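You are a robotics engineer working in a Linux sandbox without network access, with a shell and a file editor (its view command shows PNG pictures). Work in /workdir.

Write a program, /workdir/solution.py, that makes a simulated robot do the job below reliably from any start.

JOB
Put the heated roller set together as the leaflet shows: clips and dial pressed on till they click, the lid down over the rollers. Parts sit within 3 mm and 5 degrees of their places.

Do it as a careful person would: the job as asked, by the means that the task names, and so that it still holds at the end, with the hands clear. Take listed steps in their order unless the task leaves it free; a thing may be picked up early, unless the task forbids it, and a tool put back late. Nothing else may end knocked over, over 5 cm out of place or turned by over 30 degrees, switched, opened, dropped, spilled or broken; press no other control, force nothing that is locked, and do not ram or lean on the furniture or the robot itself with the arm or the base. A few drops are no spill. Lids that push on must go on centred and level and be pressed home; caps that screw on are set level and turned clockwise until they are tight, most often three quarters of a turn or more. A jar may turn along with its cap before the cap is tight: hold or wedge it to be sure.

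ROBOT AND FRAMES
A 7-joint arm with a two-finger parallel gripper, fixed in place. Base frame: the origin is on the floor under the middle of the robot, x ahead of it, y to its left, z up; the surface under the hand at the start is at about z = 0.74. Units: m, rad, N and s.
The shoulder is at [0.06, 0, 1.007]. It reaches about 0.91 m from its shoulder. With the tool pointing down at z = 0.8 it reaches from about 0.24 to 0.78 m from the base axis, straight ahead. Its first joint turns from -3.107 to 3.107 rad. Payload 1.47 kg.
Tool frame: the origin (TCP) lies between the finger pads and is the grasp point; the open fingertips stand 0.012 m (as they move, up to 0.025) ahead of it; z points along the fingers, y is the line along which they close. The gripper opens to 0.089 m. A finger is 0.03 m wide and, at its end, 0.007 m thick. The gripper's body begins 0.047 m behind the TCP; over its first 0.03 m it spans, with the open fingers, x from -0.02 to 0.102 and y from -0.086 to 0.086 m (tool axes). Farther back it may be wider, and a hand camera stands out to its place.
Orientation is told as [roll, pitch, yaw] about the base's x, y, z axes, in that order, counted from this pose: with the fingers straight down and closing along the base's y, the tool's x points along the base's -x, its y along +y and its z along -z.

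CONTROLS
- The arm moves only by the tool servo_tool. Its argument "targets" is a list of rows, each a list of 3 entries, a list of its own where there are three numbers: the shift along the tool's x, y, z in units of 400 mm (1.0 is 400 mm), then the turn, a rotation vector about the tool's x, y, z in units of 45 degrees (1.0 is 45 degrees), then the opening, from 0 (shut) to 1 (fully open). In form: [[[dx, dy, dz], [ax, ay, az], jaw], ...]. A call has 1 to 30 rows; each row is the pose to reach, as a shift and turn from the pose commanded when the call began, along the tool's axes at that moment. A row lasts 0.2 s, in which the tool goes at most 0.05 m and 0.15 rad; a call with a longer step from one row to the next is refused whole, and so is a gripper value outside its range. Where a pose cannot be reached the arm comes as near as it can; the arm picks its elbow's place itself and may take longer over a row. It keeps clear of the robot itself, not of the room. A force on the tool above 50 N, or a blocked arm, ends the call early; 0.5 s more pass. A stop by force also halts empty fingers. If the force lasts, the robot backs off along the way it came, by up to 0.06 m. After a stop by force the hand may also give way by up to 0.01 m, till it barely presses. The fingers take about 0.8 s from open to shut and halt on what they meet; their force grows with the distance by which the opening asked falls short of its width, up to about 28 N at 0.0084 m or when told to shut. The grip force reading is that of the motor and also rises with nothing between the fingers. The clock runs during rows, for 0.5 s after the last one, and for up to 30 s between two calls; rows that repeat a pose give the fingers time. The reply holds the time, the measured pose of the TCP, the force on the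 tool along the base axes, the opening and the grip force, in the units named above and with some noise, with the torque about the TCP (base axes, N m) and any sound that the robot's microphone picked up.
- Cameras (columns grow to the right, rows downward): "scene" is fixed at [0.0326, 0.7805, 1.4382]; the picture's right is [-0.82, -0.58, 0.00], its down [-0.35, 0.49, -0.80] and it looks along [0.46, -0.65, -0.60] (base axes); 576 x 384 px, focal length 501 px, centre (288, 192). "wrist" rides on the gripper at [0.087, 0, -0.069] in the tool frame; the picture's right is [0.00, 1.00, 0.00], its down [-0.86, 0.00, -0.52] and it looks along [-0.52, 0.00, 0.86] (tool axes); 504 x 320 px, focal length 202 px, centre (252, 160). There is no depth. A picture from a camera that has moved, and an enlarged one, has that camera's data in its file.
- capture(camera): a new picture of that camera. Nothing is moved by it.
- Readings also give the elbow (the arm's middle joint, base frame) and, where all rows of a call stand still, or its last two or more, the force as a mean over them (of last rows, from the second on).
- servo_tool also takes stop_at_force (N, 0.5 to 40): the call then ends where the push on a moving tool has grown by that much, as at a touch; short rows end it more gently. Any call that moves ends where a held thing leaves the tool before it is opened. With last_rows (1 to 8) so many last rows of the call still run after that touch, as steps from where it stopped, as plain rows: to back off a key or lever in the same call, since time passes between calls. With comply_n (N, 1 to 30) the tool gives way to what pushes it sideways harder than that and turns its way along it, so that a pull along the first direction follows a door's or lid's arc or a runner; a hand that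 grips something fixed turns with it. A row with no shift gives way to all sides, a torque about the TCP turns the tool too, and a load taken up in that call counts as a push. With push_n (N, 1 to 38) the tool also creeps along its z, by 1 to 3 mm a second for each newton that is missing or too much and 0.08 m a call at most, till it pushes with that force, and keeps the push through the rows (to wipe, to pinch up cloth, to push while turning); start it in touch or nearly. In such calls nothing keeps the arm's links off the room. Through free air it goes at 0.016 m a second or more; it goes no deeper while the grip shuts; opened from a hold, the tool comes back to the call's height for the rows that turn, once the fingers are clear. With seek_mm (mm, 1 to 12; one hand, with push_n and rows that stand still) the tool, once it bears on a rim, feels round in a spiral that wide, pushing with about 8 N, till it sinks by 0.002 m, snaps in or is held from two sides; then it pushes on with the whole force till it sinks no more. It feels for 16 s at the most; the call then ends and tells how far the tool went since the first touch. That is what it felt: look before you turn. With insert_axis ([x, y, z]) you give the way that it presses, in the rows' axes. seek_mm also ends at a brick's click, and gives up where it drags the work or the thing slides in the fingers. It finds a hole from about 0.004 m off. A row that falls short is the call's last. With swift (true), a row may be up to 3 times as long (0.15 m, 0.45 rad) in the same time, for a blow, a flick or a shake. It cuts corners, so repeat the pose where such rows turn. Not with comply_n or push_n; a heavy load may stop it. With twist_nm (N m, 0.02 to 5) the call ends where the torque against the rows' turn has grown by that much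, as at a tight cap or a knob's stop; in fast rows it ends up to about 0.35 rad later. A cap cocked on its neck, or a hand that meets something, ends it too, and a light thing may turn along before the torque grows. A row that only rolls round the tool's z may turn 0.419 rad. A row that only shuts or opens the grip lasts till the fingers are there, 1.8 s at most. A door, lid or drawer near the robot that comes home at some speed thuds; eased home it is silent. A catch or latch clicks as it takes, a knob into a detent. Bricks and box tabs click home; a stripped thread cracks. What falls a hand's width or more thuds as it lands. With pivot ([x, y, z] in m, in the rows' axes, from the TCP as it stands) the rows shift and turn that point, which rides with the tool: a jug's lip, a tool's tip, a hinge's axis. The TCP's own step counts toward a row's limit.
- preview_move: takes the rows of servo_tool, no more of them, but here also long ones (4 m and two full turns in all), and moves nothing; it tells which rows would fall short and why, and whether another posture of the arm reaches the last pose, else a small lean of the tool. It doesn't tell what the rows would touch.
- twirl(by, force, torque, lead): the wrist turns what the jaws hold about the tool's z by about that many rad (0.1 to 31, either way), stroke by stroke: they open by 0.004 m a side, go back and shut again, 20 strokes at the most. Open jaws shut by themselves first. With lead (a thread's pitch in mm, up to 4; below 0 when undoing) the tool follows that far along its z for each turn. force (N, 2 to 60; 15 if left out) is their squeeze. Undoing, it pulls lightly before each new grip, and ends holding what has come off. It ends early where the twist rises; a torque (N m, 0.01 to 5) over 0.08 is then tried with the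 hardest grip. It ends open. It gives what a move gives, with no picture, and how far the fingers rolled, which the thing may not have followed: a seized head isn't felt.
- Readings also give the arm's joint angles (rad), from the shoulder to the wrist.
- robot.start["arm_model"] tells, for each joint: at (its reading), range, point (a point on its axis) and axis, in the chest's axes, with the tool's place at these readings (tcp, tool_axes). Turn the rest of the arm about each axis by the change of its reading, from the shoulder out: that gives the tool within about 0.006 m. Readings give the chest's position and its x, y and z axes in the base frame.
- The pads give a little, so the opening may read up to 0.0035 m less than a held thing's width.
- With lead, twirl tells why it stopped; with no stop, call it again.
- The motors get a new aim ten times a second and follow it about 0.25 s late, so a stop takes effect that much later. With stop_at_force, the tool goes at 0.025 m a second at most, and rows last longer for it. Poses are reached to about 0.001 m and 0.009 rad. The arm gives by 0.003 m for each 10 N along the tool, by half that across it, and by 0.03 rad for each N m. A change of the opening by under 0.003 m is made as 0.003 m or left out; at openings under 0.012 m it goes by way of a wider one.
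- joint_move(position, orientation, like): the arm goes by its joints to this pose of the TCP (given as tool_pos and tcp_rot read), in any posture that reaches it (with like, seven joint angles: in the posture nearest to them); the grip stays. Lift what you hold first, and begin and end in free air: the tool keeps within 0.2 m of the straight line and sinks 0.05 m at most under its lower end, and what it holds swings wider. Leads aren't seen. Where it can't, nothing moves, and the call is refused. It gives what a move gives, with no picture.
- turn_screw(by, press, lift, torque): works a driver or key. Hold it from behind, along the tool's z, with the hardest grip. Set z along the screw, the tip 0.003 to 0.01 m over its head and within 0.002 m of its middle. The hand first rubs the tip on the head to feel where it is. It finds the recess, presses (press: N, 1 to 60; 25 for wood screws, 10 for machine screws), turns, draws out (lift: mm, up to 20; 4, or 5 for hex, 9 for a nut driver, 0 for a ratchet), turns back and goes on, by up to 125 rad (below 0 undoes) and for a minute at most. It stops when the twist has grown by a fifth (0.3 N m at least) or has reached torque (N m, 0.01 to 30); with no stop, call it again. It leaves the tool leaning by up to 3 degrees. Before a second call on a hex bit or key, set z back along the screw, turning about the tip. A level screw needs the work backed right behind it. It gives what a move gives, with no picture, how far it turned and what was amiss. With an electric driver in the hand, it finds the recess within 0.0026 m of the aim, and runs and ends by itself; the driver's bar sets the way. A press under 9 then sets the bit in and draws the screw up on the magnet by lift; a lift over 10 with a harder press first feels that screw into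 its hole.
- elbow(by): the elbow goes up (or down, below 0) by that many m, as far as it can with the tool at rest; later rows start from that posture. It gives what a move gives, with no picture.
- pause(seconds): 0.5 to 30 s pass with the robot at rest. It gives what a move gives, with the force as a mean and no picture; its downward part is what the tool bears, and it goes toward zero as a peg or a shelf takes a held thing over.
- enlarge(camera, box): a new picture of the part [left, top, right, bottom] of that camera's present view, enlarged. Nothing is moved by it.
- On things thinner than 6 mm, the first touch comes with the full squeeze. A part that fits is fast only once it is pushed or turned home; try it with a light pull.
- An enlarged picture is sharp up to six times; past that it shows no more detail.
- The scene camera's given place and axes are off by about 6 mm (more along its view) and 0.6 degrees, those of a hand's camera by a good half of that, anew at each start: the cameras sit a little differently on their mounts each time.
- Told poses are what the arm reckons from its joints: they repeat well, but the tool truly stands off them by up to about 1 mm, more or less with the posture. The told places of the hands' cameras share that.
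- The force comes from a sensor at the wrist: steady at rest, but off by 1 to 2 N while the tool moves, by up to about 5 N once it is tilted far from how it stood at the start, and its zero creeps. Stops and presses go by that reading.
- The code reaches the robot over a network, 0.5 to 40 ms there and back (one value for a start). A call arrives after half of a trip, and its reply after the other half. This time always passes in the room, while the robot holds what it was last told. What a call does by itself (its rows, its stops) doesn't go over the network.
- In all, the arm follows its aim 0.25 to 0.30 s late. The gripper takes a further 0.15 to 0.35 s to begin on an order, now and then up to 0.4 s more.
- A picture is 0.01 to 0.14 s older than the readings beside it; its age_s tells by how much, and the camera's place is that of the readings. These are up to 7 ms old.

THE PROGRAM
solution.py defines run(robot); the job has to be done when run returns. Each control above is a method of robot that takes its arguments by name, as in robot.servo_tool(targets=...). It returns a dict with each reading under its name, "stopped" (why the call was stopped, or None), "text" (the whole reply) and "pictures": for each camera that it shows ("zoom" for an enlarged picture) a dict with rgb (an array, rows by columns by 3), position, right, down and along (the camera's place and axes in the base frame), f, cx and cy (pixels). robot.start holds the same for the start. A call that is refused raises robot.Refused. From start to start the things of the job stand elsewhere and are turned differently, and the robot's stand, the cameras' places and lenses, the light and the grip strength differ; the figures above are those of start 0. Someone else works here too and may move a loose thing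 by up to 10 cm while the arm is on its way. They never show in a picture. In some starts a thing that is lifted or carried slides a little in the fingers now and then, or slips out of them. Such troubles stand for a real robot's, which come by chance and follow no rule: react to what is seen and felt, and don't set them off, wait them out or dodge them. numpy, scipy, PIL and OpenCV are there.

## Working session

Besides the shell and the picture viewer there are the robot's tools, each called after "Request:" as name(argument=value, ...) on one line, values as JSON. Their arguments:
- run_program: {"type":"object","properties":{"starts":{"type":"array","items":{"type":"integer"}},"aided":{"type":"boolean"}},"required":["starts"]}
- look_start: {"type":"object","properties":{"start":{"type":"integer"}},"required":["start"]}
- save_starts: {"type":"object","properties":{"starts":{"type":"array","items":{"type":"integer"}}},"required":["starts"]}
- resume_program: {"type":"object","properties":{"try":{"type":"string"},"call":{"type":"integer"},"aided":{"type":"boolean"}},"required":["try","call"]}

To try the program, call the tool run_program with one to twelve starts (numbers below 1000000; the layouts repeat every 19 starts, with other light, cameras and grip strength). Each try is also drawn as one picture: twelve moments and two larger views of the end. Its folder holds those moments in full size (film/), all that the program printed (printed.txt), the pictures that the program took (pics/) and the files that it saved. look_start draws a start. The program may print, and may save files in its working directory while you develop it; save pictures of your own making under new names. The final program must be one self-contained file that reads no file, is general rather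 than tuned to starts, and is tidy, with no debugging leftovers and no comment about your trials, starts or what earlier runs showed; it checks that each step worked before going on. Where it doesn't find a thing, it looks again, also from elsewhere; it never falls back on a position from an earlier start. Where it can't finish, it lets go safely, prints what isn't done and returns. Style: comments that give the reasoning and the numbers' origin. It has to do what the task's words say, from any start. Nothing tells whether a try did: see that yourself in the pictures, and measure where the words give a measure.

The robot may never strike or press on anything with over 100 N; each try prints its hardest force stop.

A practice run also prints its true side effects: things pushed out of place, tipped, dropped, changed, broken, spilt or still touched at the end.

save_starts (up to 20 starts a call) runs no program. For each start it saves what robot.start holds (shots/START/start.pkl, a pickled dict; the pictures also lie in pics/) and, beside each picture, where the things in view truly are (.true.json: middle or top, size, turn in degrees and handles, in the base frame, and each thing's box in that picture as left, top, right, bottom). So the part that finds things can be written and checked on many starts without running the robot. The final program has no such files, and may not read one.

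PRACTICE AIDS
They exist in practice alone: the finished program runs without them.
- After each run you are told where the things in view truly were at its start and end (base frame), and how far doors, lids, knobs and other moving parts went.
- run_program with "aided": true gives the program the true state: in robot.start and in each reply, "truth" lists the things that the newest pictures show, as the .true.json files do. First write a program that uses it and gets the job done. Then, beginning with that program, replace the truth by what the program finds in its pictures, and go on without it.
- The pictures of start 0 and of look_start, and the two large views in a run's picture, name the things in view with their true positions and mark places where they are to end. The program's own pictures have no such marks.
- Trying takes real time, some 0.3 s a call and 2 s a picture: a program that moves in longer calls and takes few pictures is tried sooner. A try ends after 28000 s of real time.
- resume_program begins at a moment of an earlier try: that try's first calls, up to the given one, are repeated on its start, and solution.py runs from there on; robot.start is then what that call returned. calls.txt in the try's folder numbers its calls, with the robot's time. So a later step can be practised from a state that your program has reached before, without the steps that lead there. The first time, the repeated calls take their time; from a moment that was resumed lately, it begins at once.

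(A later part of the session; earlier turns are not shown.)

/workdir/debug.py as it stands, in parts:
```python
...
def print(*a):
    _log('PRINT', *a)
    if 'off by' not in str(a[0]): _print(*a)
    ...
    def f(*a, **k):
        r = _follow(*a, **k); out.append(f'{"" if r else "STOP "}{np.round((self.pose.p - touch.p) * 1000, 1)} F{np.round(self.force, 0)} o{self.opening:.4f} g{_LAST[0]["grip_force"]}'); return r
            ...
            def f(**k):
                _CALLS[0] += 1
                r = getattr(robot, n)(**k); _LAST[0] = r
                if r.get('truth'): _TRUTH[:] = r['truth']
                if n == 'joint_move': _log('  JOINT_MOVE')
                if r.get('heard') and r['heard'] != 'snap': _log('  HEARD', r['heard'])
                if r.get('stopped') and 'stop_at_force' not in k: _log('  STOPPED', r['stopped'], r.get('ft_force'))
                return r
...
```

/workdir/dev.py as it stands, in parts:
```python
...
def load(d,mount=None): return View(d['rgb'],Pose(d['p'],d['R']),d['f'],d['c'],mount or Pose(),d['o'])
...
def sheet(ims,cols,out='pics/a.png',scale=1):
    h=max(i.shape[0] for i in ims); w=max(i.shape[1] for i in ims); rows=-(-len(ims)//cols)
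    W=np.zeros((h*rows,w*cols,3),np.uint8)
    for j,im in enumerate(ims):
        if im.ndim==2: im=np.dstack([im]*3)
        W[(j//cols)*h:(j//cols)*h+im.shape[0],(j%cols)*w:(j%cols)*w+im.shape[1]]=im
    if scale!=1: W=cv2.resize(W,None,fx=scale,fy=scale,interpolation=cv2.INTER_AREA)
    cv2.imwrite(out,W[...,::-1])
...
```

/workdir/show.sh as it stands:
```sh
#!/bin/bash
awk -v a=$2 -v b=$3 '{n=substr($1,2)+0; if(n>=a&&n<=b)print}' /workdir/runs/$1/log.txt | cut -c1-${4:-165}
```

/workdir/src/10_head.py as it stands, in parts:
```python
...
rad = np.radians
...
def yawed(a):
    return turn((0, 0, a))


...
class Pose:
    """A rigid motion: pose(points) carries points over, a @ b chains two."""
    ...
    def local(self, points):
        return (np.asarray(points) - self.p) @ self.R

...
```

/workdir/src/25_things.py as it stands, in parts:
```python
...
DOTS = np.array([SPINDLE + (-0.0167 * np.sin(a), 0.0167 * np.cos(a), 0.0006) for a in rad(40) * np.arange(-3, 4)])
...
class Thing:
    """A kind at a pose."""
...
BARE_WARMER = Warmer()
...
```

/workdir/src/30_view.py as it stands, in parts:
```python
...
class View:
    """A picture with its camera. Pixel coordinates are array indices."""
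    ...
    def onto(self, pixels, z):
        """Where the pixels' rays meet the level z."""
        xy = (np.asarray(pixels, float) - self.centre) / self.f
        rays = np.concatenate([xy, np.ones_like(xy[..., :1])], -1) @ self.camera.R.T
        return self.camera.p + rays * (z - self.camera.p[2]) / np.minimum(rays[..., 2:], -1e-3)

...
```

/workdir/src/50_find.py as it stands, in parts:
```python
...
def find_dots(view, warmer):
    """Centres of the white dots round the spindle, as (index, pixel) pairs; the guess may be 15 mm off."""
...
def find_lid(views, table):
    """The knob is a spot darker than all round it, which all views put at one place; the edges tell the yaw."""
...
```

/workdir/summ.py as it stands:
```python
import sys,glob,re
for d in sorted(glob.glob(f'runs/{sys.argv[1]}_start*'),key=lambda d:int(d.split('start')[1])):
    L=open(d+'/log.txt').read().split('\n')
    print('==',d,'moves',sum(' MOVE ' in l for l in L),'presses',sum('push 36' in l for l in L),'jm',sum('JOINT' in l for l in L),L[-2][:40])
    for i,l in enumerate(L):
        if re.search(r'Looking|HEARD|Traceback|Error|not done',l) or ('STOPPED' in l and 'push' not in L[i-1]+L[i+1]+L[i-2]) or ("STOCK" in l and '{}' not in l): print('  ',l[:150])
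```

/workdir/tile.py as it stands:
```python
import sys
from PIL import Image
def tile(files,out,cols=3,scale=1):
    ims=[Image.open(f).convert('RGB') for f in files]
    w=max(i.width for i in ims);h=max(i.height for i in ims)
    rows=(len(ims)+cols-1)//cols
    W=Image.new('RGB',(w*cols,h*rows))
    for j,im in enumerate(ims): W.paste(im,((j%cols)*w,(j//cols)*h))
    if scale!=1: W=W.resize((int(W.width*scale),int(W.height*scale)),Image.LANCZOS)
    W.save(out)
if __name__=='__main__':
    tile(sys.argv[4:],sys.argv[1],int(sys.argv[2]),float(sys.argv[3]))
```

View /workdir/start0/pics/000_scene.png

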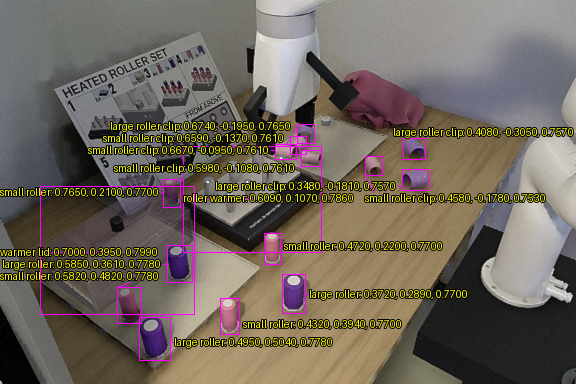

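```bash
cd /workdir && ls runs | tr '\n' ' '; python3 summ.py 015; ./show.sh 015_start42 0 330 150
```

```text
002_start1 003_start1 004_start0 005_start1 005_start19 005_start2 005_start3 005_start4 005_start5 006_start1 007_start0 008_start1 009_start0 009_start20 009_start21 009_start22 009_start23 009_start24 009_start25 009_start26 009_start27 009_start28 010_start29 010_start30 010_start31 010_start32 010_start33 010_start34 010_start35 010_start36 010_start37 010_start38 011_start33 012_start1 013_start1 014_start1 015_start39 015_start40 015_start41 015_start42 016_start4 017_start4 == runs/015_start39 moves 26 presses 4 jm 8 [998] real 1674 cpu 189
   [61] PRINT Looking again: the warmer's dots are not where they were.
   [126] STOCK missing {'lid': 1} loose 15 table 0.7404 mount [ 0.006  -0.0039 -0.0012] minq 0.66
   [441] PRINT Looking again: the arm falls short of the pose.
   [526] STOCK missing {'small clip': 1} loose 5 table 0.7404 mount [ 0.006  -0.0039 -0.0012] minq 0.66
   [634] PRINT Looking again: the fingers met something on the way to the small clip.
   [709] STOCK missing {'small clip': 1} loose 4 table 0.7404 mount [ 0.006  -0.0039 -0.0012] minq 0.78
   [804] PRINT Looking again: the small clip does not go on.
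   [890] STOCK missing {'small clip': 1} loose 4 table 0.7404 mount [ 0.006  -0.0039 -0.0012] minq 0.78
   [998] PRINT Looking again: the small clip does not go on.
   [998] PRINT not done
== runs/015_start40 moves 21 presses 1 jm 2 [758] real 1158 cpu 109
   [106] PRINT Looking again: the dial does not go on.
   [347]   STOPPED stopped in row 5: the held thing left the tool; the commanded pose is now the measured one [1.8, -0.7, -0.9]
   [347] PRINT Looking again: the small clip slipped out of the fingers.
   [450] PRINT Looking again: the arm falls short of the pose.
   [495] STOCK missing {'small clip': 1} loose 6 table 0.7410 mount [ 0.0008 -0.0011 -0.0056] minq 0.79
   [534] STOCK missing {'small clip': 1} loose 6 table 0.7410 mount [ 0.0008 -0.0011 -0.0056] minq 0.78
   [637]   HEARD thud
   [637]   STOPPED stopped in row 1: the held thing left the tool; the commanded pose is now the measured one [0.8, 0.8, 0.5]
   [637] PRINT Looking again: the small clip slipped out of the fingers.
   [675] STOCK missing {'small clip': 1} loose 4 table 0.7410 mount [ 0.0008 -0.0011 -0.0056] minq 0.81
   [713] STOCK missing {'small clip': 1} loose 4 table 0.7410 mount [ 0.0008 -0.0011 -0.0056] minq 0.81
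   [758] PRINT Looking again: the small clip does not go on.
   [758] PRINT not done
== runs/015_start41 moves 3 presses 0 jm 0 [452] real 706 cpu 231
   [142] PRINT Looking again: the dial does not go on.
   [185] STOCK missing {'dial': 1} loose 15 table 0.7412 mount [-0.0012  0.0028 -0.003 ] minq 0.77
   [227] PRINT Looking again: the dial is not where it was.
   [263] STOCK missing {'dial': 1} loose 15 table 0.7412 mount [-0.0012  0.0028 -0.003 ] minq 0.76
   [299] STOCK missing {'dial': 1} loose 15 table 0.7412 mount [-0.0012  0.0028 -0.003 ] minq 0.76
   [299] PRINT Looking again: no dial can be taken.
   [338] STOCK missing {'dial': 1} loose 15 table 0.7412 mount [-0.0012  0.0028 -0.003 ] minq 0.77
   [376] STOCK missing {'dial': 1} loose 15 table 0.7412 mount [-0.0012  0.0028 -0.003 ] minq 0.75
   [376] PRINT Looking again: no dial can be taken.
   [413] STOCK missing {'dial': 1} loose 15 table 0.7412 mount [-0.0012  0.0028 -0.003 ] minq 0.76
   [452] STOCK missing {'dial': 1} loose 15 table 0.7412 mount [-0.0012  0.0028 -0.003 ] minq 0.76
   [452] PRINT Looking again: no dial can be taken.
   [452] PRINT not done
== runs/015_start42 moves 31 presses 5 jm 5 [1035] real 1775 cpu 124
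   [303]   HEARD thud
   [303]   STOPPED stopped in row 24: the held thing left the tool; the commanded pose is now the measured one [0.0, -0.6, 0.4]
   [303] PRINT Looking again: the small clip slipped out of the fingers.
   [655]   HEARD thud
   [655]   STOPPED stopped in row 22: the held thing left the tool; the commanded pose is now the measured one [0.2, -1.2, -0.1]
   [655] PRINT Looking again: the small clip slipped out of the fingers.
   [809] PRINT Looking again: a large clip does not stay square.
   [918] PRINT Looking again: a large clip does not stay square.
[39]   warmer q0.91 [ 1.6  0.3 -2.4]mm [-0.  -0.  -0.9]deg [ 0.7296 -0.0157  0.7376] -88.9
[60] STOCK missing {} loose 16 table 0.7408 mount [ 0.0012  0.0038 -0.0024] minq 0.64
[60] MOVE dial [ 0.7568 -0.1903  0.7571] st1 cost 0.4 m0.004 L20 tw53 w0.026 -> seat [ 0.632  -0.1048  0.7798] up1 L20 tw-79 0s
[64]   look dial q0.95 [-0.2  0.4  0.2]mm [-0.  -0.3  0.2]deg [ 0.7566 -0.1899  0.7573]
[67]   feel 6 free=True off [ 0.1 -0.4  0.4] F [-0.1 -0.5 -0.3] o0.0400 click=False
[72]   hand dial q0.93 [-0.1 -1.6  0.4]mm [-0.2  0.7 -0.2]deg [ 0.6328 -0.106   0.8752]
[74]   warmer q0.82 [ 0.9 -0.2 -0. ]mm [-0.  -0.  -0.5]deg [ 0.7252 -0.0182  0.7407] -89.4
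[77]   feel 8 free=False off [-0.  -0.1  3.7] F [ 0.3 -0.5  0.2] o0.0260 click=False
[79]   push 20 [ 0.6  0.1 -0.9] F[-2. -1. 15.] o0.0260 g21.7 | [ 0.1  0.2 -0.5] F[1. 0. 1.] o0.0260 g21.6 click=False
[85]   feel 6 free=True off [-0.3 -0.6 -0.6] F [ 0.   0.1 -0.2] o0.0000 click=False
[87]   push 28 [-0.8 -0.  -3.5] F[-6.  0. 20.] o0.0000 g15.8 | [-0.5 -0.  -3.3] F[-1. -0.  2.] o0.0000 g15.8 click=True
[91]   look dial q0.90 [ 0.4 -0.5 -0.6]mm [-0.1  0.2  0.3]deg [ 0.6325 -0.1047  0.7881]
[91] PRINT dial: off by [ 0.5  0.4 -0.6] mm, [-0.2 -0.1  0.3] deg
[91] MOVE small roller [0.6565 0.2096 0.7779] st1 cost 0.0 m0.004 L0 tw5 w0.026 -> seat [0.6909 0.0104 0.7867] up1 L0 tw-0 0s
[94]   look small roller q0.93 [-0.8  0.6 -0.4]mm [-0.1  0.2  0.1]deg [0.6557 0.2101 0.7774]
[97]   feel 6 free=True off [ 0.4  0.1 -0.6] F [ 0.  -0.1 -0.3] o0.0404 click=True
[103]   hand small roller q0.98 [ 0.7 -0.8  0.3]mm [ 0.5 -0.2  0.3]deg [0.6919 0.0101 0.8922]
[105]   warmer q0.87 [-0.4  0.2 -0.5]mm [ 0.  -0.   0.5]deg [ 0.7248 -0.018   0.7402] -88.9
[108]   feel 8 free=True off [0.1 0.4 3.6] F [-4.1 -0.3  6.1] o0.0260 click=False
[112]   look small roller q0.94 [-0.4  0.5 -0.3]mm [-0.   0.2 -0.1]deg [0.6898 0.0108 0.8159]
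[112] PRINT small roller: off by [-0.4 -0.5 -0.3] mm, [-0.2 -0.  -0.1] deg
[112] MOVE small roller [0.6094 0.3237 0.777 ] st1 cost 0.0 m0.004 L0 tw-2 w0.026 -> seat [ 0.6925 -0.1057  0.7862] up1 L0 tw-4 0s
[116]   look small roller q0.90 [-0.3  0.5  0.8]mm [-0.1 -0.1 -0.2]deg [0.6091 0.3242 0.7778]
[119]   feel 6 free=True off [-0.2  0.  -0.1] F [ 0.4 -0.3 -0.6] o0.0404 click=False
[125]   hand small roller q0.98 [ 0.5 -1.1  0.3]mm [ 0.2 -0.2  1.6]deg [ 0.6922 -0.1068  0.8925]
[127]   warmer q0.92 [-0.1  0.2 -0.4]mm [-0.  -0.  -0.2]deg [ 0.7246 -0.0178  0.7398] -89.1
[130]   feel 8 free=True off [ 0.3 -0.2  3.7] F [-3.6  0.   5.9] o0.0260 click=False
[134]   look small roller q0.94 [0.5 0.2 0.2]mm [-0.1  0.2  0. ]deg [ 0.6925 -0.1052  0.816 ]
[134] PRINT small roller: off by [-0.2  0.4  0.2] mm, [-0.2 -0.1  0. ] deg
[134] MOVE large roller [0.4884 0.2271 0.7691] st1 cost 0.1 m0.004 L10 tw-8 w0.036 -> seat [ 0.7586 -0.0173  0.7858] up1 L10 tw2 0s
[137]   look large roller q0.90 [-0.4  0.6  0.1]mm [-0.3 -0.2  0. ]deg [0.488  0.2277 0.7692]
[140]   feel 6 free=True off [ 0.2  0.4 -0.3] F [-0.2 -0.3  0. ] o0.0496 click=False
[145]   hand large roller q0.94 [-0.  -0.8  0.3]mm [ 0.3 -0.1  0. ]deg [ 0.7585 -0.0177  0.892 ]
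[147]   warmer q0.98 [-0.2 -0.1  0.1]mm [0.  0.  0.2]deg [ 0.7245 -0.018   0.7399] -88.9
[150]   feel 8 free=True off [0.2 0.  3.8] F [-3.5 -0.1  6. ] o0.0360 click=False
[154]   look large roller q0.90 [ 0.3  0.  -0.4]mm [-0.1  0.1  0. ]deg [ 0.7588 -0.0173  0.8155]
[154] PRINT large roller: off by [ 0.   0.3 -0.4] mm, [-0.1 -0.1  0. ] deg
[154] MOVE large roller [0.6143 0.3889 0.7766] st1 cost 0.1 m0.004 L10 tw-5 w0.036 -> seat [0.757  0.0607 0.7859] up1 L10 tw-4 0s
[157]   look large roller q0.92 [-0.3 -0.   0.7]mm [-0.3 -0.2 -0.5]deg [0.6139 0.3888 0.7773]
[160]   feel 6 free=True off [ 0.1 -0.  -0.6] F [ 0.2 -0.5  0.1] o0.0500 click=False
[166]   hand large roller q0.91 [ 0.4 -0.5  0.5]mm [ 0.3 -0.1  0.8]deg [0.7578 0.0601 0.8919]
[168]   warmer q0.91 [ 0.2 -0.3 -0.4]mm [-0.   0.   0.3]deg [ 0.7247 -0.0183  0.7395] -88.7
[171]   feel 8 free=True off [-0.1  0.3  4.1] F [-3.  -0.7  5.6] o0.0360 click=False
[175]   look large roller q0.92 [ 0.2  0.1 -0.2]mm [-0.1  0.1 -0.1]deg [0.757  0.0605 0.8153]
[175] PRINT large roller: off by [-0.   0.2 -0.2] mm, [-0.1 -0.1 -0.1] deg
[175] MOVE large roller [0.6844 0.2936 0.7773] st1 cost 0.1 m0.004 L10 tw-5 w0.036 -> seat [ 0.7605 -0.0955  0.7855] up1 L10 tw-6 0s
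[178]   look large roller q0.93 [-0.6  0.5 -0.1]mm [-0.1 -0.   0. ]deg [0.6838 0.2941 0.7772]
[181]   feel 6 free=True off [-0.1 -0.4  0.4] F [ 0.  -0.4  0. ] o0.0500 click=False
[186]   hand large roller q0.96 [ 0.3 -1.1  0.3]mm [-0.3  0.1  0. ]deg [ 0.7588 -0.0968  0.8935]
[188]   warmer q0.86 [-0.1  1.2 -0.9]mm [ 0.   0.  -0.3]deg [ 0.7246 -0.0171  0.7386] -88.9
[192]   feel 8 free=True off [ 0.3 -0.2  5. ] F [-3.  -0.4  6.3] o0.0356 click=False
[196]   look large roller q0.90 [-0.3  0.1  0.7]mm [-0.1  0.1  0. ]deg [ 0.7598 -0.0944  0.8153]
[196] PRINT large roller: off by [-0.  -0.3  0.7] mm, [-0.1 -0.1  0. ] deg
[196] MOVE small roller [0.6814 0.3687 0.777 ] st1 cost 0.2 m0.004 L20 tw-13 w0.026 -> seat [0.689  0.0692 0.7846] up1 L20 tw-5 0s
[199]   look small roller q0.98 [-0.2  0.7  0.5]mm [-0.1 -0.1 -0.9]deg [0.6812 0.3693 0.7775]
[203]   feel 6 free=True off [ 0.4 -0.1  0.1] F [-0.1 -0.8 -0.1] o0.0400 click=False
[208]   hand small roller q0.93 [ 0.1 -0.6  0.7]mm [ 0.6 -0.   0. ]deg [0.6887 0.0683 0.8927]
[210]   warmer q0.81 [-0.1 -1.   0.8]mm [-0.  -0.  -0.3]deg [ 0.7245 -0.0181  0.7394] -89.2
[213]   feel 8 free=False off [-0.5 -0.2  4.3] F [-0.5 -0.3  0.7] o0.0256 click=False
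[217]   look small roller q0.97 [-0.4 -0.4  0.2]mm [-0.2  0.1 -0.2]deg [0.6888 0.0681 0.8156]
[217] PRINT small roller: off by [ 0.5 -0.5  0.2] mm, [-0.1 -0.2 -0.2] deg
[217] MOVE small roller [0.8549 0.0958 0.7711] st1 cost 0.7 m0.004 L30 tw-22 w0.026 -> seat [ 0.6909 -0.0476  0.7854] up1 L30 tw5 0s
[220]   look small roller q0.98 [-0.2  0.4 -0.5]mm [-0.1  0.2 -2.4]deg [0.8547 0.0962 0.7706]
[223]   feel 6 free=True off [-0.1  0.1 -0.3] F [ 0.1 -0.5 -0.1] o0.0396 click=False
[229]   hand small roller q0.98 [ 0.3 -1.3 -2.1]mm [-0.7 -0.9  4.4]deg [ 0.6909 -0.0489  0.8888]
[231]   warmer q0.90 [0.2 0.5 0.5]mm [-0.   0.   0.3]deg [ 0.7247 -0.0176  0.7399] -88.9
[234]   feel 8 free=False off [0.6 0.1 6.9] F [ 0.1 -1.   0.9] o0.0256 click=False
[239]   look small roller q0.92 [ 0.1  0.2 -0.4]mm [-0.1  0.1 -0. ]deg [ 0.6914 -0.0471  0.8155]
[239] PRINT small roller: off by [-0.1  0.1 -0.4] mm, [-0.1 -0.1 -0. ] deg
[239] MOVE small clip [ 0.6413 -0.2032  0.7703] st1 cost 0.0 m0.004 L0 tw-2 w0.032 -> seat [0.6902 0.0107 0.7899] up1 L0 tw0 0s
[242]   look small clip q0.89 [1.  0.5 1.7]mm [0.1 0.2 1.5]deg [ 0.6423 -0.2027  0.772 ]
[245]   feel 6 free=True off [-0.2 -0.1 -0.1] F [-0.1 -1.  -0.1] o0.0460 click=False
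[250]   hand small clip q0.88 [-0.  -0.9 -0.5]mm [-0.1  0.9 -0.6]deg [0.6908 0.0098 0.8875]
[252]   warmer q0.80 [-0.  -0.3 -0. ]mm [-0.   0.  -0.1]deg [ 0.7247 -0.018   0.7399] -89.0
[255]   feel 8 free=False off [ 1.2 -0.7  6.9] F [-0.5 -0.6  1. ] o0.0316 click=False
[257]   push 20 [ 0.6 -0.1  1.5] F[-1. -1. 18.] o0.0316 g21.8 | [0.1 0.1 1.6] F[ 4. -1. -0.] o0.0316 g22.0 click=True
[261]   look small clip q0.83 [-0.3  0.2  1.3]mm [ 0.1  0.5 -4.4]deg [0.6899 0.0106 0.8132]
[261] PRINT small clip: off by [-0.2 -0.4  1.3] mm, [-0.5  0.1 -4.4] deg
[261] MOVE large clip [ 0.7096 -0.3011  0.7711] st1 cost 0.2 m0.004 L20 tw40 w0.042 -> seat [ 0.76   -0.0954  0.7899] up1 L20 tw-6 0s
[265]   look large clip q0.88 [0.5 0.6 0.4]mm [0.5 0.  0.4]deg [ 0.71   -0.3005  0.7715]
[268]   feel 6 free=True off [ 0.1 -0.3 -0.2] F [-0.3 -0.7 -0.1] o0.0560 click=True
[274]   hand large clip q0.87 [ 0.3 -0.8 -1.2]mm [-0.1 -0.  -0.1]deg [ 0.7589 -0.0965  0.8868]
[276]   warmer q0.82 [-0.2  0.7 -0.8]mm [-0.  0. -0.]deg [ 0.7244 -0.0172  0.7391] -89.0
[279]   feel 8 free=False off [ 1.  -0.   6.5] F [ 0.1 -0.6  0.7] o0.0423 click=False
[281]   push 20 [0.3 0.1 1.9] F[-1. -0. 14.] o0.0423 g21.8 | [-0.8  0.4  2.4] F[ 1. -1.  2.] o0.0423 g22.2 click=False
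[287]   feel 6 free=True off [-0.2  0.3 -0. ] F [ 0.3 -0.8  0. ] o0.0444 click=False
[290]   push 36 [ 0.2  0.4 -0.5] F[-2. -1. 21.] o0.0356 g4.9 | [ 0.   0.5 -0.3] F[ 0. -1.  1.] o0.0356 g4.8 click=True
[294]   look large clip q0.84 [-1.  -0.   1.5]mm [1.6 2.3 3.5]deg [ 0.7588 -0.0947  0.8127]
[294] PRINT large clip: off by [-0.6 -1.9  1.6] mm, [-2.3  1.7  3.5] deg
[294] MOVE small clip [ 0.6835 -0.3908  0.7583] st0 cost 1.8 m0.004 L51 tw-46 w0.032 -> table [ 0.404  -0.188   0.7848] up-1 L40 tw-16 5s
[297]   look small clip q0.75 [ 0.2  0.9 -0.6]mm [1.  0.2 0.5]deg [ 0.6837 -0.39    0.7577]
[300]   feel 6 free=True off [-0.2 -0.4 -0.3] F [ 0.3 -0.4  0.5] o0.0460 click=True
[303]   HEARD thud
[303]   STOPPED stopped in row 24: the held thing left the tool; the commanded pose is now the measured one [0.0, -0.6, 0.4]
[303] PRINT Looking again: the small clip slipped out of the fingers.
```

```bash
cd /workdir && ./show.sh 015_start42 765 1040 130 | grep -v feel | head -80; ls runs/015_start42/v0[789]*.jpg | tr '\n' ' ' | sed 's#runs/015_start42/##g'
```

```text
[768]   look small clip q0.86 [-0.7 -0.4  2.9]mm [-1.2 -1.4  6.3]deg [ 0.6918 -0.1059  0.8146]
[768] PRINT small clip: off by [ 0.8 -0.1  2.9] mm, [ 1.4 -1.2  6.3] deg
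[772]   look large clip q0.87 [-0.6  0.2  1. ]mm [ 0.5 -0.1  4.1]deg [0.7563 0.061  0.8127]
[772] PRINT large clip: off by 4.1 deg
[776]   look large clip q0.91 [ 0.7 -0.1  0.7]mm [ 0.4  0.4 -1.3]deg [0.7571 0.0609 0.8134]
[786]   look large clip q0.85 [ 0.3 -0.4  1.1]mm [-0.3 -1.2  2.8]deg [0.7572 0.0604 0.8128]
[786] PRINT large clip: off by 2.8 deg
[789]   look large clip q0.89 [ 0.2 -0.3  0.4]mm [0.1 1.6 1. ]deg [0.7574 0.0601 0.8132]
[799]   look large clip q0.85 [ 0.9 -0.6 -0.2]mm [ -0.2  -0.6 -17.4]deg [0.7578 0.0602 0.8116]
[799] PRINT large clip: off by -17.4 deg
[802]   look large clip q0.91 [-0.4 -0.2  1.2]mm [0.2 0.9 3.5]deg [0.7574 0.06   0.8128]
[809] PRINT Looking again: a large clip does not stay square.
[848]   warmer q0.67 [ 0.5  1.  -0.4]mm [ 0.  -0.  -0.9]deg [ 0.7245 -0.019   0.7403] -88.9
[848] STOCK missing {} loose 1 table 0.7408 mount [ 0.0012  0.0038 -0.0024] minq 0.70
[851]   look large clip q0.89 [0.1 2.2 2.3]mm [ 5.3 -2.3 10.8]deg [0.757  0.0619 0.8147]
[851] PRINT large clip: off by 10.9 deg
[854]   look large clip q0.75 [ 1.7 -1.3 -0. ]mm [-4.5  3.8  6. ]deg [0.7587 0.0605 0.8146]
[864]   look large clip q0.92 [0.  0.3 0.8]mm [-1.1  0.2  5.8]deg [0.757  0.0599 0.8131]
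[864] PRINT large clip: off by 5.8 deg
[867]   look large clip q0.95 [0.7 0.2 0.3]mm [ 0.9  0.1 -0.2]deg [0.7577 0.0602 0.8134]
[877]   look large clip q0.93 [0.2 0.5 0.7]mm [-0.5  0.6  0.4]deg [0.7571 0.0601 0.8131]
[877] PRINT large clip: off by 0.4 deg
[881]   look large clip q0.80 [-0.3 -0.2  1.2]mm [-4.5 -1.   3.1]deg [ 0.7582 -0.0185  0.8136]
[881] PRINT large clip: off by 3.1 deg
[884]   look large clip q0.84 [0.7 0.8 0.4]mm [ 3.3  0.8 -1. ]deg [ 0.7589 -0.0178  0.8139]
[895]   look large clip q0.88 [0.1 0.6 1.9]mm [ 0.2 -0.1 -2.6]deg [ 0.7586 -0.0177  0.8143]
[895] PRINT large clip: off by -2.6 deg
[898]   look large clip q0.88 [0.3 0.3 0.2]mm [1.2 2.  0.3]deg [ 0.7589 -0.0174  0.8145]
[908]   look large clip q0.89 [-0.4  0.8  1.4]mm [-0.4  1.   3.1]deg [ 0.7581 -0.0175  0.8137]
[908] PRINT large clip: off by 3.1 deg
[911]   look large clip q0.86 [0.7 0.6 0.6]mm [1.6 1.2 0.3]deg [ 0.7588 -0.0169  0.8143]
[918] PRINT Looking again: a large clip does not stay square.
[957]   warmer q0.64 [ 0.7  0.8 -0.2]mm [ 0.  -0.  -0.9]deg [ 0.7247 -0.0192  0.7406] -88.9
[957] STOCK missing {} loose 1 table 0.7408 mount [ 0.0012  0.0038 -0.0024] minq 0.67
[960]   look large clip q0.95 [-0.5  0.5  2.1]mm [-0.1 -0.2 -2. ]deg [0.7568 0.0599 0.8147]
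[960] PRINT large clip: off by -2.0 deg
[963]   look large clip q0.88 [ 0.7 -0.1  0.5]mm [-3.6 -1.8  0.7]deg [ 0.7594 -0.0187  0.8131]
[963] PRINT large clip: off by 0.6 deg
[966]   look large clip q0.80 [-0.5  1.   0.3]mm [-0.6 -0.1  1.2]deg [ 0.7597 -0.0955  0.8129]
[966] PRINT large clip: off by 1.2 deg
[969]   look small clip q0.83 [-1.2  0.2  1.4]mm [-1.2 -0.5  0.3]deg [0.6879 0.0673 0.814 ]
[969] PRINT small clip: off by 0.3 deg
[972]   look small clip q0.90 [-0.5  0.9  0.2]mm [-0.5 -0.5  1.9]deg [0.6896 0.0101 0.8128]
[972] PRINT small clip: off by 1.9 deg
[975]   look small clip q0.85 [-0.1  0.8  0.5]mm [-1.  -0.5  2.1]deg [ 0.6912 -0.048   0.8131]
[975] PRINT small clip: off by 2.1 deg
[979]   look small clip q0.91 [-0.   1.1  0.4]mm [-1.8  0.1  7. ]deg [ 0.6923 -0.1057  0.813 ]
[979] PRINT small clip: off by 7.0 deg
[982]   look small clip q0.77 [1.6 0.5 1.9]mm [1.5 0.8 2. ]deg [ 0.6939 -0.1052  0.8148]
[992]   look small clip q0.93 [ 0.8  0.8 -1. ]mm [-0.4 -0.5 -1.2]deg [ 0.6931 -0.1059  0.8116]
[992] PRINT small clip: off by -1.2 deg
[992] MOVE lid [0.7991 0.2939 0.8006] st1 cost 0.5 m0.004 L30 tw-7 w0.024 -> seat [ 0.7247 -0.0192  0.7786] up1 L30 tw18 0s
[995]   look lid q0.86 [0.4 0.1 0.7]mm [0.3 0.1 0.1]deg [0.7995 0.2939 0.8013]
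[1004]   hand lid q0.78 [-0.5 -0.7 -0.2]mm [-0.2 -0.5 -0.1]deg [ 0.7246 -0.02    0.9139]
[1006]   warmer q0.69 [-0.1  0.6 -1.2]mm [0. 0. 0.]deg [ 0.7246 -0.0186  0.7394] -88.9
[1013]   look lid q0.67 [ 0.9 -0.9  3.7]mm [0.2 1.6 0.2]deg [ 0.7255 -0.0195  0.8321]
[1013] PRINT lid: off by [ 0.7 -0.5  3.7] mm, [-1.6  0.2  0.2] deg
[1013] MOVE lid [ 0.7255 -0.0195  0.8321] st1 cost 0.0 m0.004 L8 tw3 w0.024 -> seat [ 0.7246 -0.0186  0.7774] up1 L10 tw3 0s
[1016]   look lid q0.69 [ 0.1  0.3 -0.2]mm [-0.2 -1.6 -0.2]deg [ 0.7257 -0.0191  0.8319]
[1025]   hand lid q0.74 [ 0.6  0.  -5.5]mm [-0.8 -0.1  0.1]deg [ 0.7252 -0.0185  0.9408]
[1027]   warmer q0.63 [ 0.4 -0.3  0. ]mm [ 0.  0. -0.]deg [ 0.725  -0.0189  0.7394] -89.0
[1035]   look lid q0.67 [-0.4  0.3 -0.9]mm [ 0.8 -0.1 -0.1]deg [ 0.7247 -0.0186  0.8275]
[1035] PRINT lid: off by [-1.  -0.2 -0.9] mm, [ 0.1  0.8 -0.1] deg
[1035] PRINT done
[1035] real 1775 cpu 124
v0710.jpg v0712.jpg v0731.jpg v0740.jpg v0749.jpg v0757.jpg v0759.jpg v0768.jpg v0772.jpg v0776.jpg v0786.jpg v0789.jpg v0799.jpg v0802.jpg v0851.jpg v0854.jpg v0864.jpg v0867.jpg v0877.jpg v0881.jpg v0884.jpg v0895.jpg v0898.jpg v0908.jpg v0911.jpg v0960.jpg v0963.jpg v0966.jpg v0969.jpg v0972.jpg v0975.jpg v0979.jpg v0982.jpg v0992.jpg v0995.jpg 
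```

```bash
cd /workdir && cat > t_gap.py <<'E'
from dev import *
ims=[]
for n in (772,799,877,963,966,969,972,979,992):
    d=pickle.load(open(f'runs/015_start42/r{n:04d}.pkl','rb'))
    ims.append(d['view']['rgb'])
    print(n,d['view']['f'],d['view']['p'])
sheet(ims,3)
E
python3 t_gap.py
```

```text
772 828.3 [0.7365 0.0585 0.9995]
799 815.0 [0.737  0.0599 0.9986]
877 815.0 [0.7362 0.0584 0.999 ]
963 840.1 [ 0.7383 -0.0187  0.9992]
966 779.3 [ 0.7386 -0.0991  0.9983]
969 934.7 [0.6678 0.0669 0.9986]
972 979.6 [0.6704 0.0075 0.9987]
979 898.4 [ 0.6721 -0.1082  0.999 ]
992 898.4 [ 0.6723 -0.1075  0.9988]
```

View /workdir/pics/a.png

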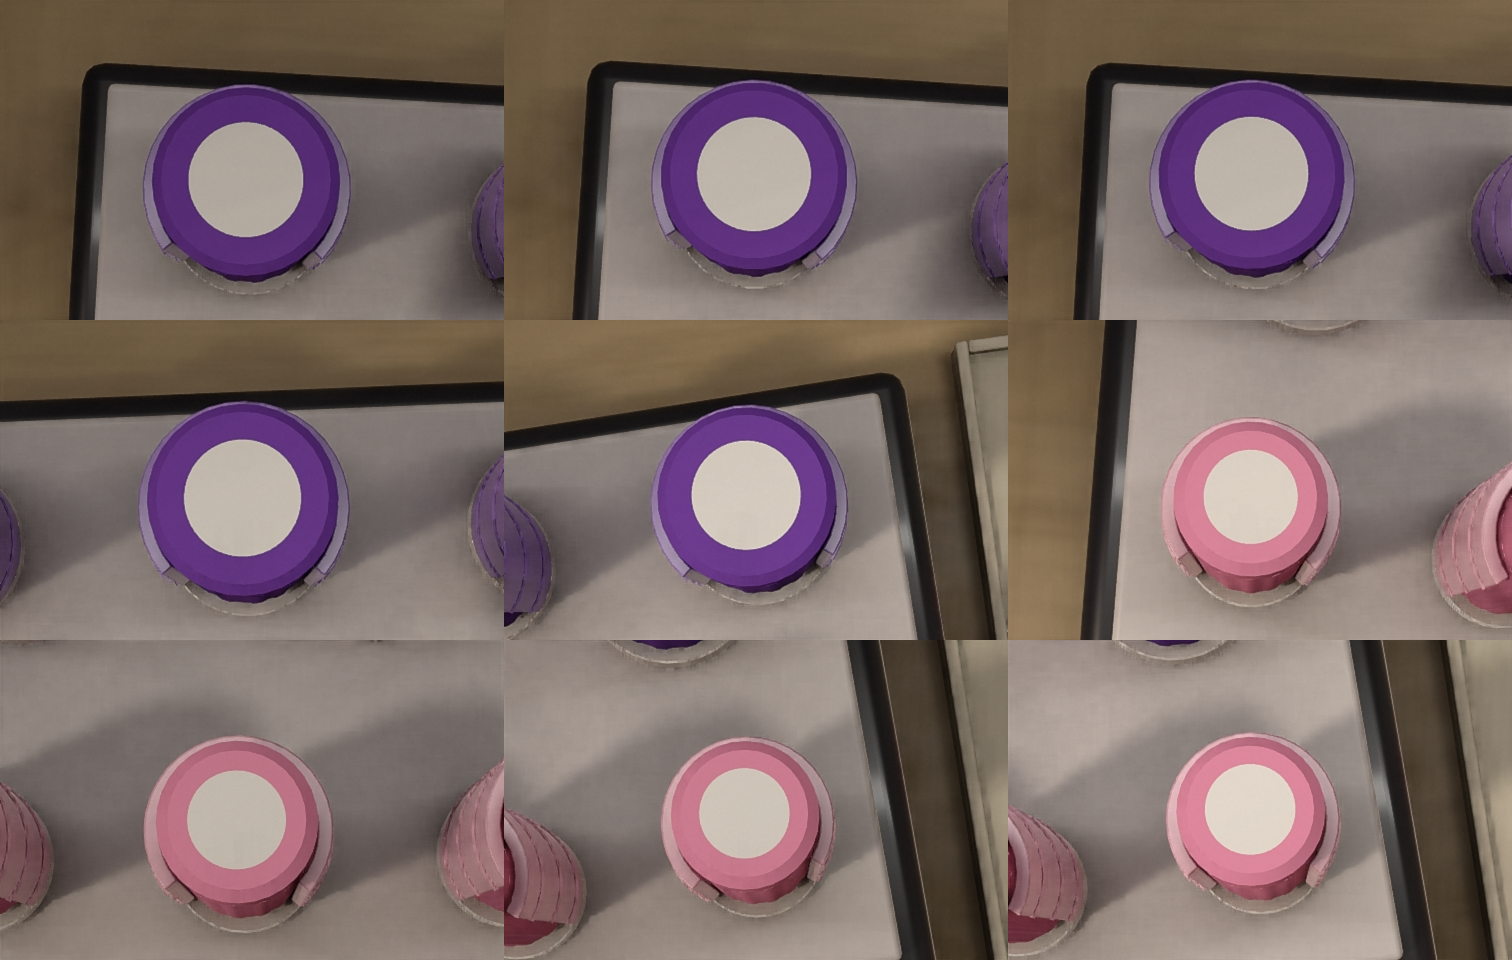

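```bash
cd /workdir && ./show.sh 015_start39 0 170 150; ./show.sh 015_start40 0 165 150;  ls runs/015_start39 | grep -v '^[rvm]0' | tr '\n' ' '; ls runs/015_start39/pics | head -70 | tr '\n' ' '
```

```text
[37]   warmer q0.54 [ 0.9  1.1 -2.3]mm [-0. -0. -2.]deg [ 0.6209 -0.0509  0.7377] -90.0
[46]   JOINT_MOVE
[61] PRINT Looking again: the warmer's dots are not where they were.
[99]   warmer q0.59 [ 0.9  1.2 -2.6]mm [-0.  -0.  -1.9]deg [ 0.6209 -0.0508  0.7374] -89.9
[109]   JOINT_MOVE
[126] STOCK missing {'lid': 1} loose 15 table 0.7404 mount [ 0.006  -0.0039 -0.0012] minq 0.66
[135]   JOINT_MOVE
[168]   warmer q0.88 [-0.5  0.3 -1. ]mm [ 0.   0.  -2.1]deg [ 0.6275 -0.0557  0.7394] -90.1
[168] STOCK missing {} loose 16 table 0.7404 mount [ 0.006  -0.0039 -0.0012] minq 0.68
[168] MOVE dial [ 0.6728 -0.3109  0.757 ] st1 cost 0.1 m0.004 L10 tw7 w0.026 -> seat [ 0.5334 -0.1406  0.7784] up1 L10 tw-74 0s
[37]   warmer q0.82 [ 1.4  1.4 -5. ]mm [-0.   0.  -0.3]deg [0.6574 0.0374 0.735 ] -88.3
[62] STOCK missing {} loose 16 table 0.7410 mount [ 0.0008 -0.0011 -0.0056] minq 0.63
[62] MOVE dial [ 0.6802 -0.2725  0.7581] st1 cost 0.1 m0.004 L11 tw3 w0.026 -> seat [ 0.5676 -0.0494  0.78  ] up1 L10 tw-8 0s
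[65]   look dial q0.91 [ 0.6 -1.1 -0.2]mm [-0.3  1.2  3.9]deg [ 0.6808 -0.2736  0.7579]
[68]   feel 6 free=True off [ 0.  -0.  -0.8] F [0.2 0.2 0.1] o0.0405 click=False
[73]   hand dial q0.95 [-0.4 -0.  -0.7]mm [-0.   0.3 -0.3]deg [ 0.5677 -0.0493  0.874 ]
[75]   warmer q1.00 [ 0.3  0.1 -0.6]mm [ 0.  -0.  -0.1]deg [0.6594 0.0385 0.7403] -88.4
[78]   feel 8 free=False off [-0.3  0.2 10.5] F [0.2 0.3 0. ] o0.0255 click=False
[81]   hand dial q0.94 [0.1 0.4 0.3]mm [0.4 3.1 0.5]deg [ 0.5678 -0.0489  0.8746]
[83]   warmer q1.00 [-0.1  0.3 -0.1]mm [ 0. -0. -0.]deg [0.6593 0.0387 0.7402] -88.4
[86]   feel 8 free=False off [ 0.4 -0.3 10.2] F [0.3 0.1 0. ] o0.0255 click=False
[90]   hand dial q0.94 [ 0.1 -0.2  0.2]mm [0.1 0.9 0. ]deg [ 0.5682 -0.0489  0.8755]
[92]   warmer q0.99 [ 0.  -0.2 -0.1]mm [ 0. -0.  0.]deg [0.6593 0.0385 0.7402] -88.4
[95]   feel 8 free=False off [ 0.4 -0.2 10.8] F [ 0.2  0.1 -0.3] o0.0255 click=False
[98]   hand dial q0.95 [-0.2  0.3  0.5]mm [0.4 1.9 0.2]deg [ 0.5675 -0.049   0.8754]
[100]   warmer q0.99 [-0.1  0.2  0.1]mm [ 0. -0.  0.]deg [0.6591 0.0387 0.7403] -88.3
[103]   feel 8 free=False off [ 0.4  0.8 11.5] F [ 0.2  0.3 -0.2] o0.0255 click=False
[106]   hand dial q0.94 [-0.   0.1  0.3]mm [0.4 2.1 0.3]deg [ 0.5683 -0.0486  0.8752]
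[106] PRINT Looking again: the dial does not go on.
[110]   feel 3 free=False off [ 0.4 -0.2  5.5] F [-0.1  0.2  0. ] o0.0255 click=False
[151]   warmer q0.87 [-1.1 -1.3 -0.7]mm [-0.   0.  -0.2]deg [0.6589 0.0387 0.7403] -88.2
[151] STOCK missing {} loose 16 table 0.7410 mount [ 0.0008 -0.0011 -0.0056] minq 0.67
[151] MOVE dial [ 0.6809 -0.273   0.7576] st1 cost 0.1 m0.004 L10 tw5 w0.026 -> seat [ 0.5675 -0.0491  0.7793] up1 L10 tw-8 0s
[154]   look dial q0.92 [ 0.5 -0.9  0.1]mm [0.1 0.2 2.1]deg [ 0.6814 -0.2739  0.7578]
[157]   feel 6 free=True off [-0.   0.8  0.2] F [0. 0. 0.] o0.0400 click=False
[162]   hand dial q0.92 [-0.4  0.3 -0.8]mm [0.8 0.2 0. ]deg [ 0.566  -0.0488  0.8743]
[164]   warmer q1.00 [ 0.3 -0.2  0. ]mm [ 0.  -0.  -0.1]deg [0.6591 0.0386 0.7403] -88.4
calls.txt film film.png log.txt pics printed.txt s0126.pkl s0168.pkl s0526.pkl s0709.pkl s0890.pkl solution.py 000_scene.json 000_scene.png 000_wrist.json 000_wrist.png 004_zoom.json 004_zoom.png 005_zoom.json 005_zoom.png 006_zoom.json 006_zoom.png 007_zoom.json 007_zoom.png 010_zoom.json 010_zoom.png 011_zoom.json 011_zoom.png 012_zoom.json 012_zoom.png 013_zoom.json 013_zoom.png 017_zoom.json 017_zoom.png 018_zoom.json 018_zoom.png 019_zoom.json 019_zoom.png 020_zoom.json 020_zoom.png 024_zoom.json 024_zoom.png 025_zoom.json 025_zoom.png 026_zoom.json 026_zoom.png 027_zoom.json 027_zoom.png 031_zoom.json 031_zoom.png 032_zoom.json 032_zoom.png 033_zoom.json 033_zoom.png 034_zoom.json 034_zoom.png 038_zoom.json 038_zoom.png 039_zoom.json 039_zoom.png 040_zoom.json 040_zoom.png 041_zoom.json 041_zoom.png 045_zoom.json 045_zoom.png 048_zoom.json 048_zoom.png 056_zoom.json 056_zoom.png 060_zoom.json 060_zoom.png 064_zoom.json 064_zoom.png 067_zoom.json 067_zoom.png 071_zoom.json 071_zoom.png 075_zoom.json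 075_zoom.png 076_zoom.json 076_zoom.png 
```

```bash
cd /workdir && sed -n 38,62p runs/015_start39/calls.txt | cut -c1-110; P=runs/015_start39/pics; ls $P | sed -n 53,66p | tr '\n' ' '; python3 tile.py pics/a.png 4 0.7 $P/0{3[8-9],4?,5?,60}_zoom.png
```

```text
38 31.0 s servo_tool
39 32.0 s pause
40 32.0 s enlarge
41 34.6 s servo_tool
42 35.6 s pause
43 35.7 s enlarge
44 39.2 s servo_tool
45 40.5 s servo_tool
46 43.5 s joint_move
47 44.8 s servo_tool
48 45.8 s pause
49 45.8 s enlarge
50 49.8 s servo_tool
51 50.9 s pause
52 50.9 s enlarge
53 54.2 s servo_tool
54 55.2 s pause
55 55.2 s enlarge
56 57.6 s servo_tool
57 58.6 s pause
58 58.7 s enlarge
59 61.0 s servo_tool
60 62.0 s pause
61 62.0 s enlarge
62 67.4 s servo_tool
045_zoom.json 045_zoom.png 048_zoom.json 048_zoom.png 056_zoom.json 056_zoom.png 060_zoom.json 060_zoom.png 064_zoom.json 064_zoom.png 067_zoom.json 067_zoom.png 071_zoom.json 071_zoom.png 
```

View /workdir/pics/a.png

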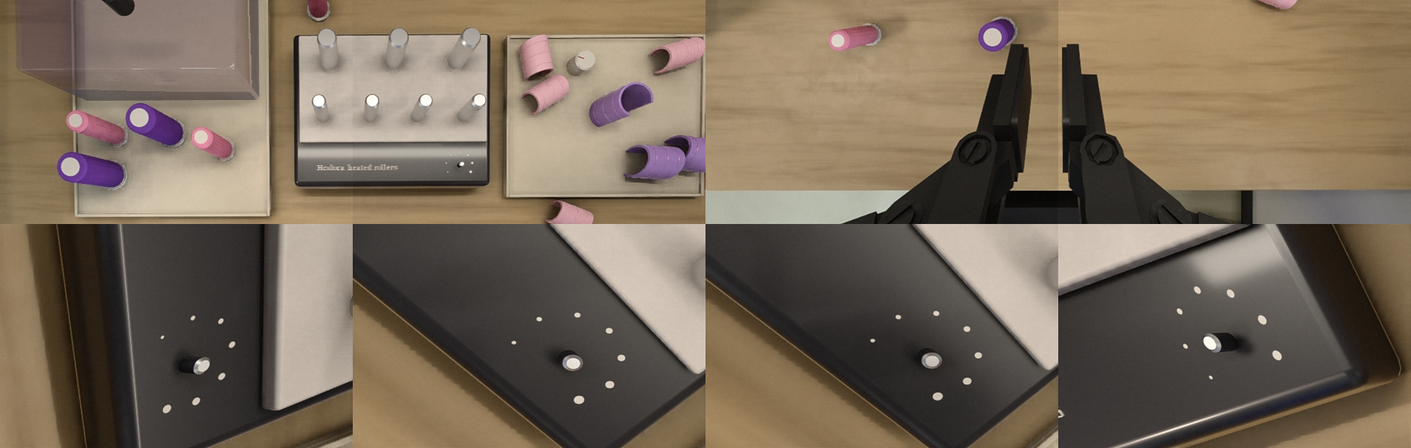

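```bash
cd /workdir && cat runs/015_start39/pics/045_zoom.json | head -c 600; cat > t_x.py <<'E'
from dev import *
import json
from PIL import Image
def pic(f,mount=None,o=0.014):
    j=json.load(open(f[:-4]+'.json')); rgb=np.array(Image.open(f).convert('RGB'))
    ax=Rotation.from_matrix(np.array([j['right'],j['down'],j['along']]).T).as_matrix()
    return View(rgb,Pose(j['position'],ax),j['f'],(j['cx']-.5,j['cy']-.5),mount or Pose(),o)
w=Thing(BARE_WARMER,Pose((0.6209,-0.0509,0.7377),yawed(rad(-90))))
for n in (45,48,56,60,64,67,71):
    v=pic(f'runs/015_start39/pics/{n:03d}_zoom.png')
    p=find_dots(v,w)
    print(n,len(p), np.mean([w.pose.local(v.onto(u,0.7377+DOTS[0,2]))-DOTS[k] for k,u in p],0) if p else '')
d=pickle.load(open('runs/015_start39/s0126.pkl','rb')); m=Pose(*d['mount']); views=[load(v,m) for v in d['survey']]
_f=fit
def fit(*a,**k):
    r=_f(*a,**k); print(a[0].middle,r.middle,np.degrees(r.pose.yaw),r.quality); return r
print(find_lid(views,d['table']))
d2=pickle.load(open('runs/015_start39/s0168.pkl','rb')); print([(n,p,np.degrees(Pose(p,R).yaw)) for n,p,R in d2['loose'] if n=='lid'])
sheet([v.rgb.astype(np.uint8) for v in views],3,scale=0.5)
E
timeout 300 python3 t_x.py
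```

```text
{"position": [0.3594, -0.0473, 1.0459], "right": [0.909, -0.4168, 0.0021], "down": [-0.3579, -0.7782, 0.5161], "along": [-0.2135, -0.4699, -0.8565], "f": 828.3, "cx": -401.6, "cy": 631.2, "age_s": 0.02}45 7 [ 0.0078  0.0021 -0.    ]
48 7 [ 0.0081  0.0003 -0.    ]
56 7 [ 0.0074  0.0003 -0.    ]
60 7 [-0.0037  0.0019 -0.    ]
64 5 [-0.0019  0.0105 -0.    ]
67 6 [ 0.0022  0.0127 -0.    ]
71 0 
None
[('lid', array([0.7001, 0.2445, 0.7495]), np.float64(89.96693116016657))]
```

```bash
cd /workdir && cat > t_x.py <<'E'
import dev
from dev import *
d=pickle.load(open('runs/015_start39/s0126.pkl','rb')); m=Pose(*d['mount']); views=[load(v,m) for v in d['survey']]
_f=fit
def fit2(*a,**k):
    r=_f(*a,**k); print(a[0].middle,r.middle,np.degrees(r.pose.yaw),r.quality); return r
dev.fit=fit2
_p=peaks
def peaks2(s,*a):
    cv2.imwrite('pics/b.png',np.clip(s[::-1,::-1]*1000,0,255).astype(np.uint8))
    for x in _p(s,*a): print(x); yield x
dev.peaks=peaks2
print(find_lid(views,d['table']))
sheet([v.rgb.astype(np.uint8) for v in views],3,scale=0.5)
E
timeout 300 python3 t_x.py
```

```text
(np.float64(0.4292208844580894), array([ 0.589 , -0.348 ,  0.8394]))
[ 0.589  -0.348   0.7994] [ 0.5887 -0.3454  0.8009] 114.28167741226972 0.17532467532467533
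(np.float64(0.1556577310587517), array([0.706 , 0.252 , 0.8394]))
[0.706  0.252  0.7994] [0.703  0.2453 0.8018] 92.26153542735737 0.29027355623100304
(np.float64(0.12417442612477138), array([ 0.517 , -0.411 ,  0.8394]))
[ 0.517  -0.411   0.7994] [ 0.5157 -0.4153  0.7982] 63.812013338071026 0.12564102564102564
(np.float64(0.12162383017448214), array([ 0.67  , -0.546 ,  0.8394]))
[ 0.67   -0.546   0.7994] [ 0.6706 -0.5454  0.7997] 110.80522166070429 0.14184397163120568
None
```

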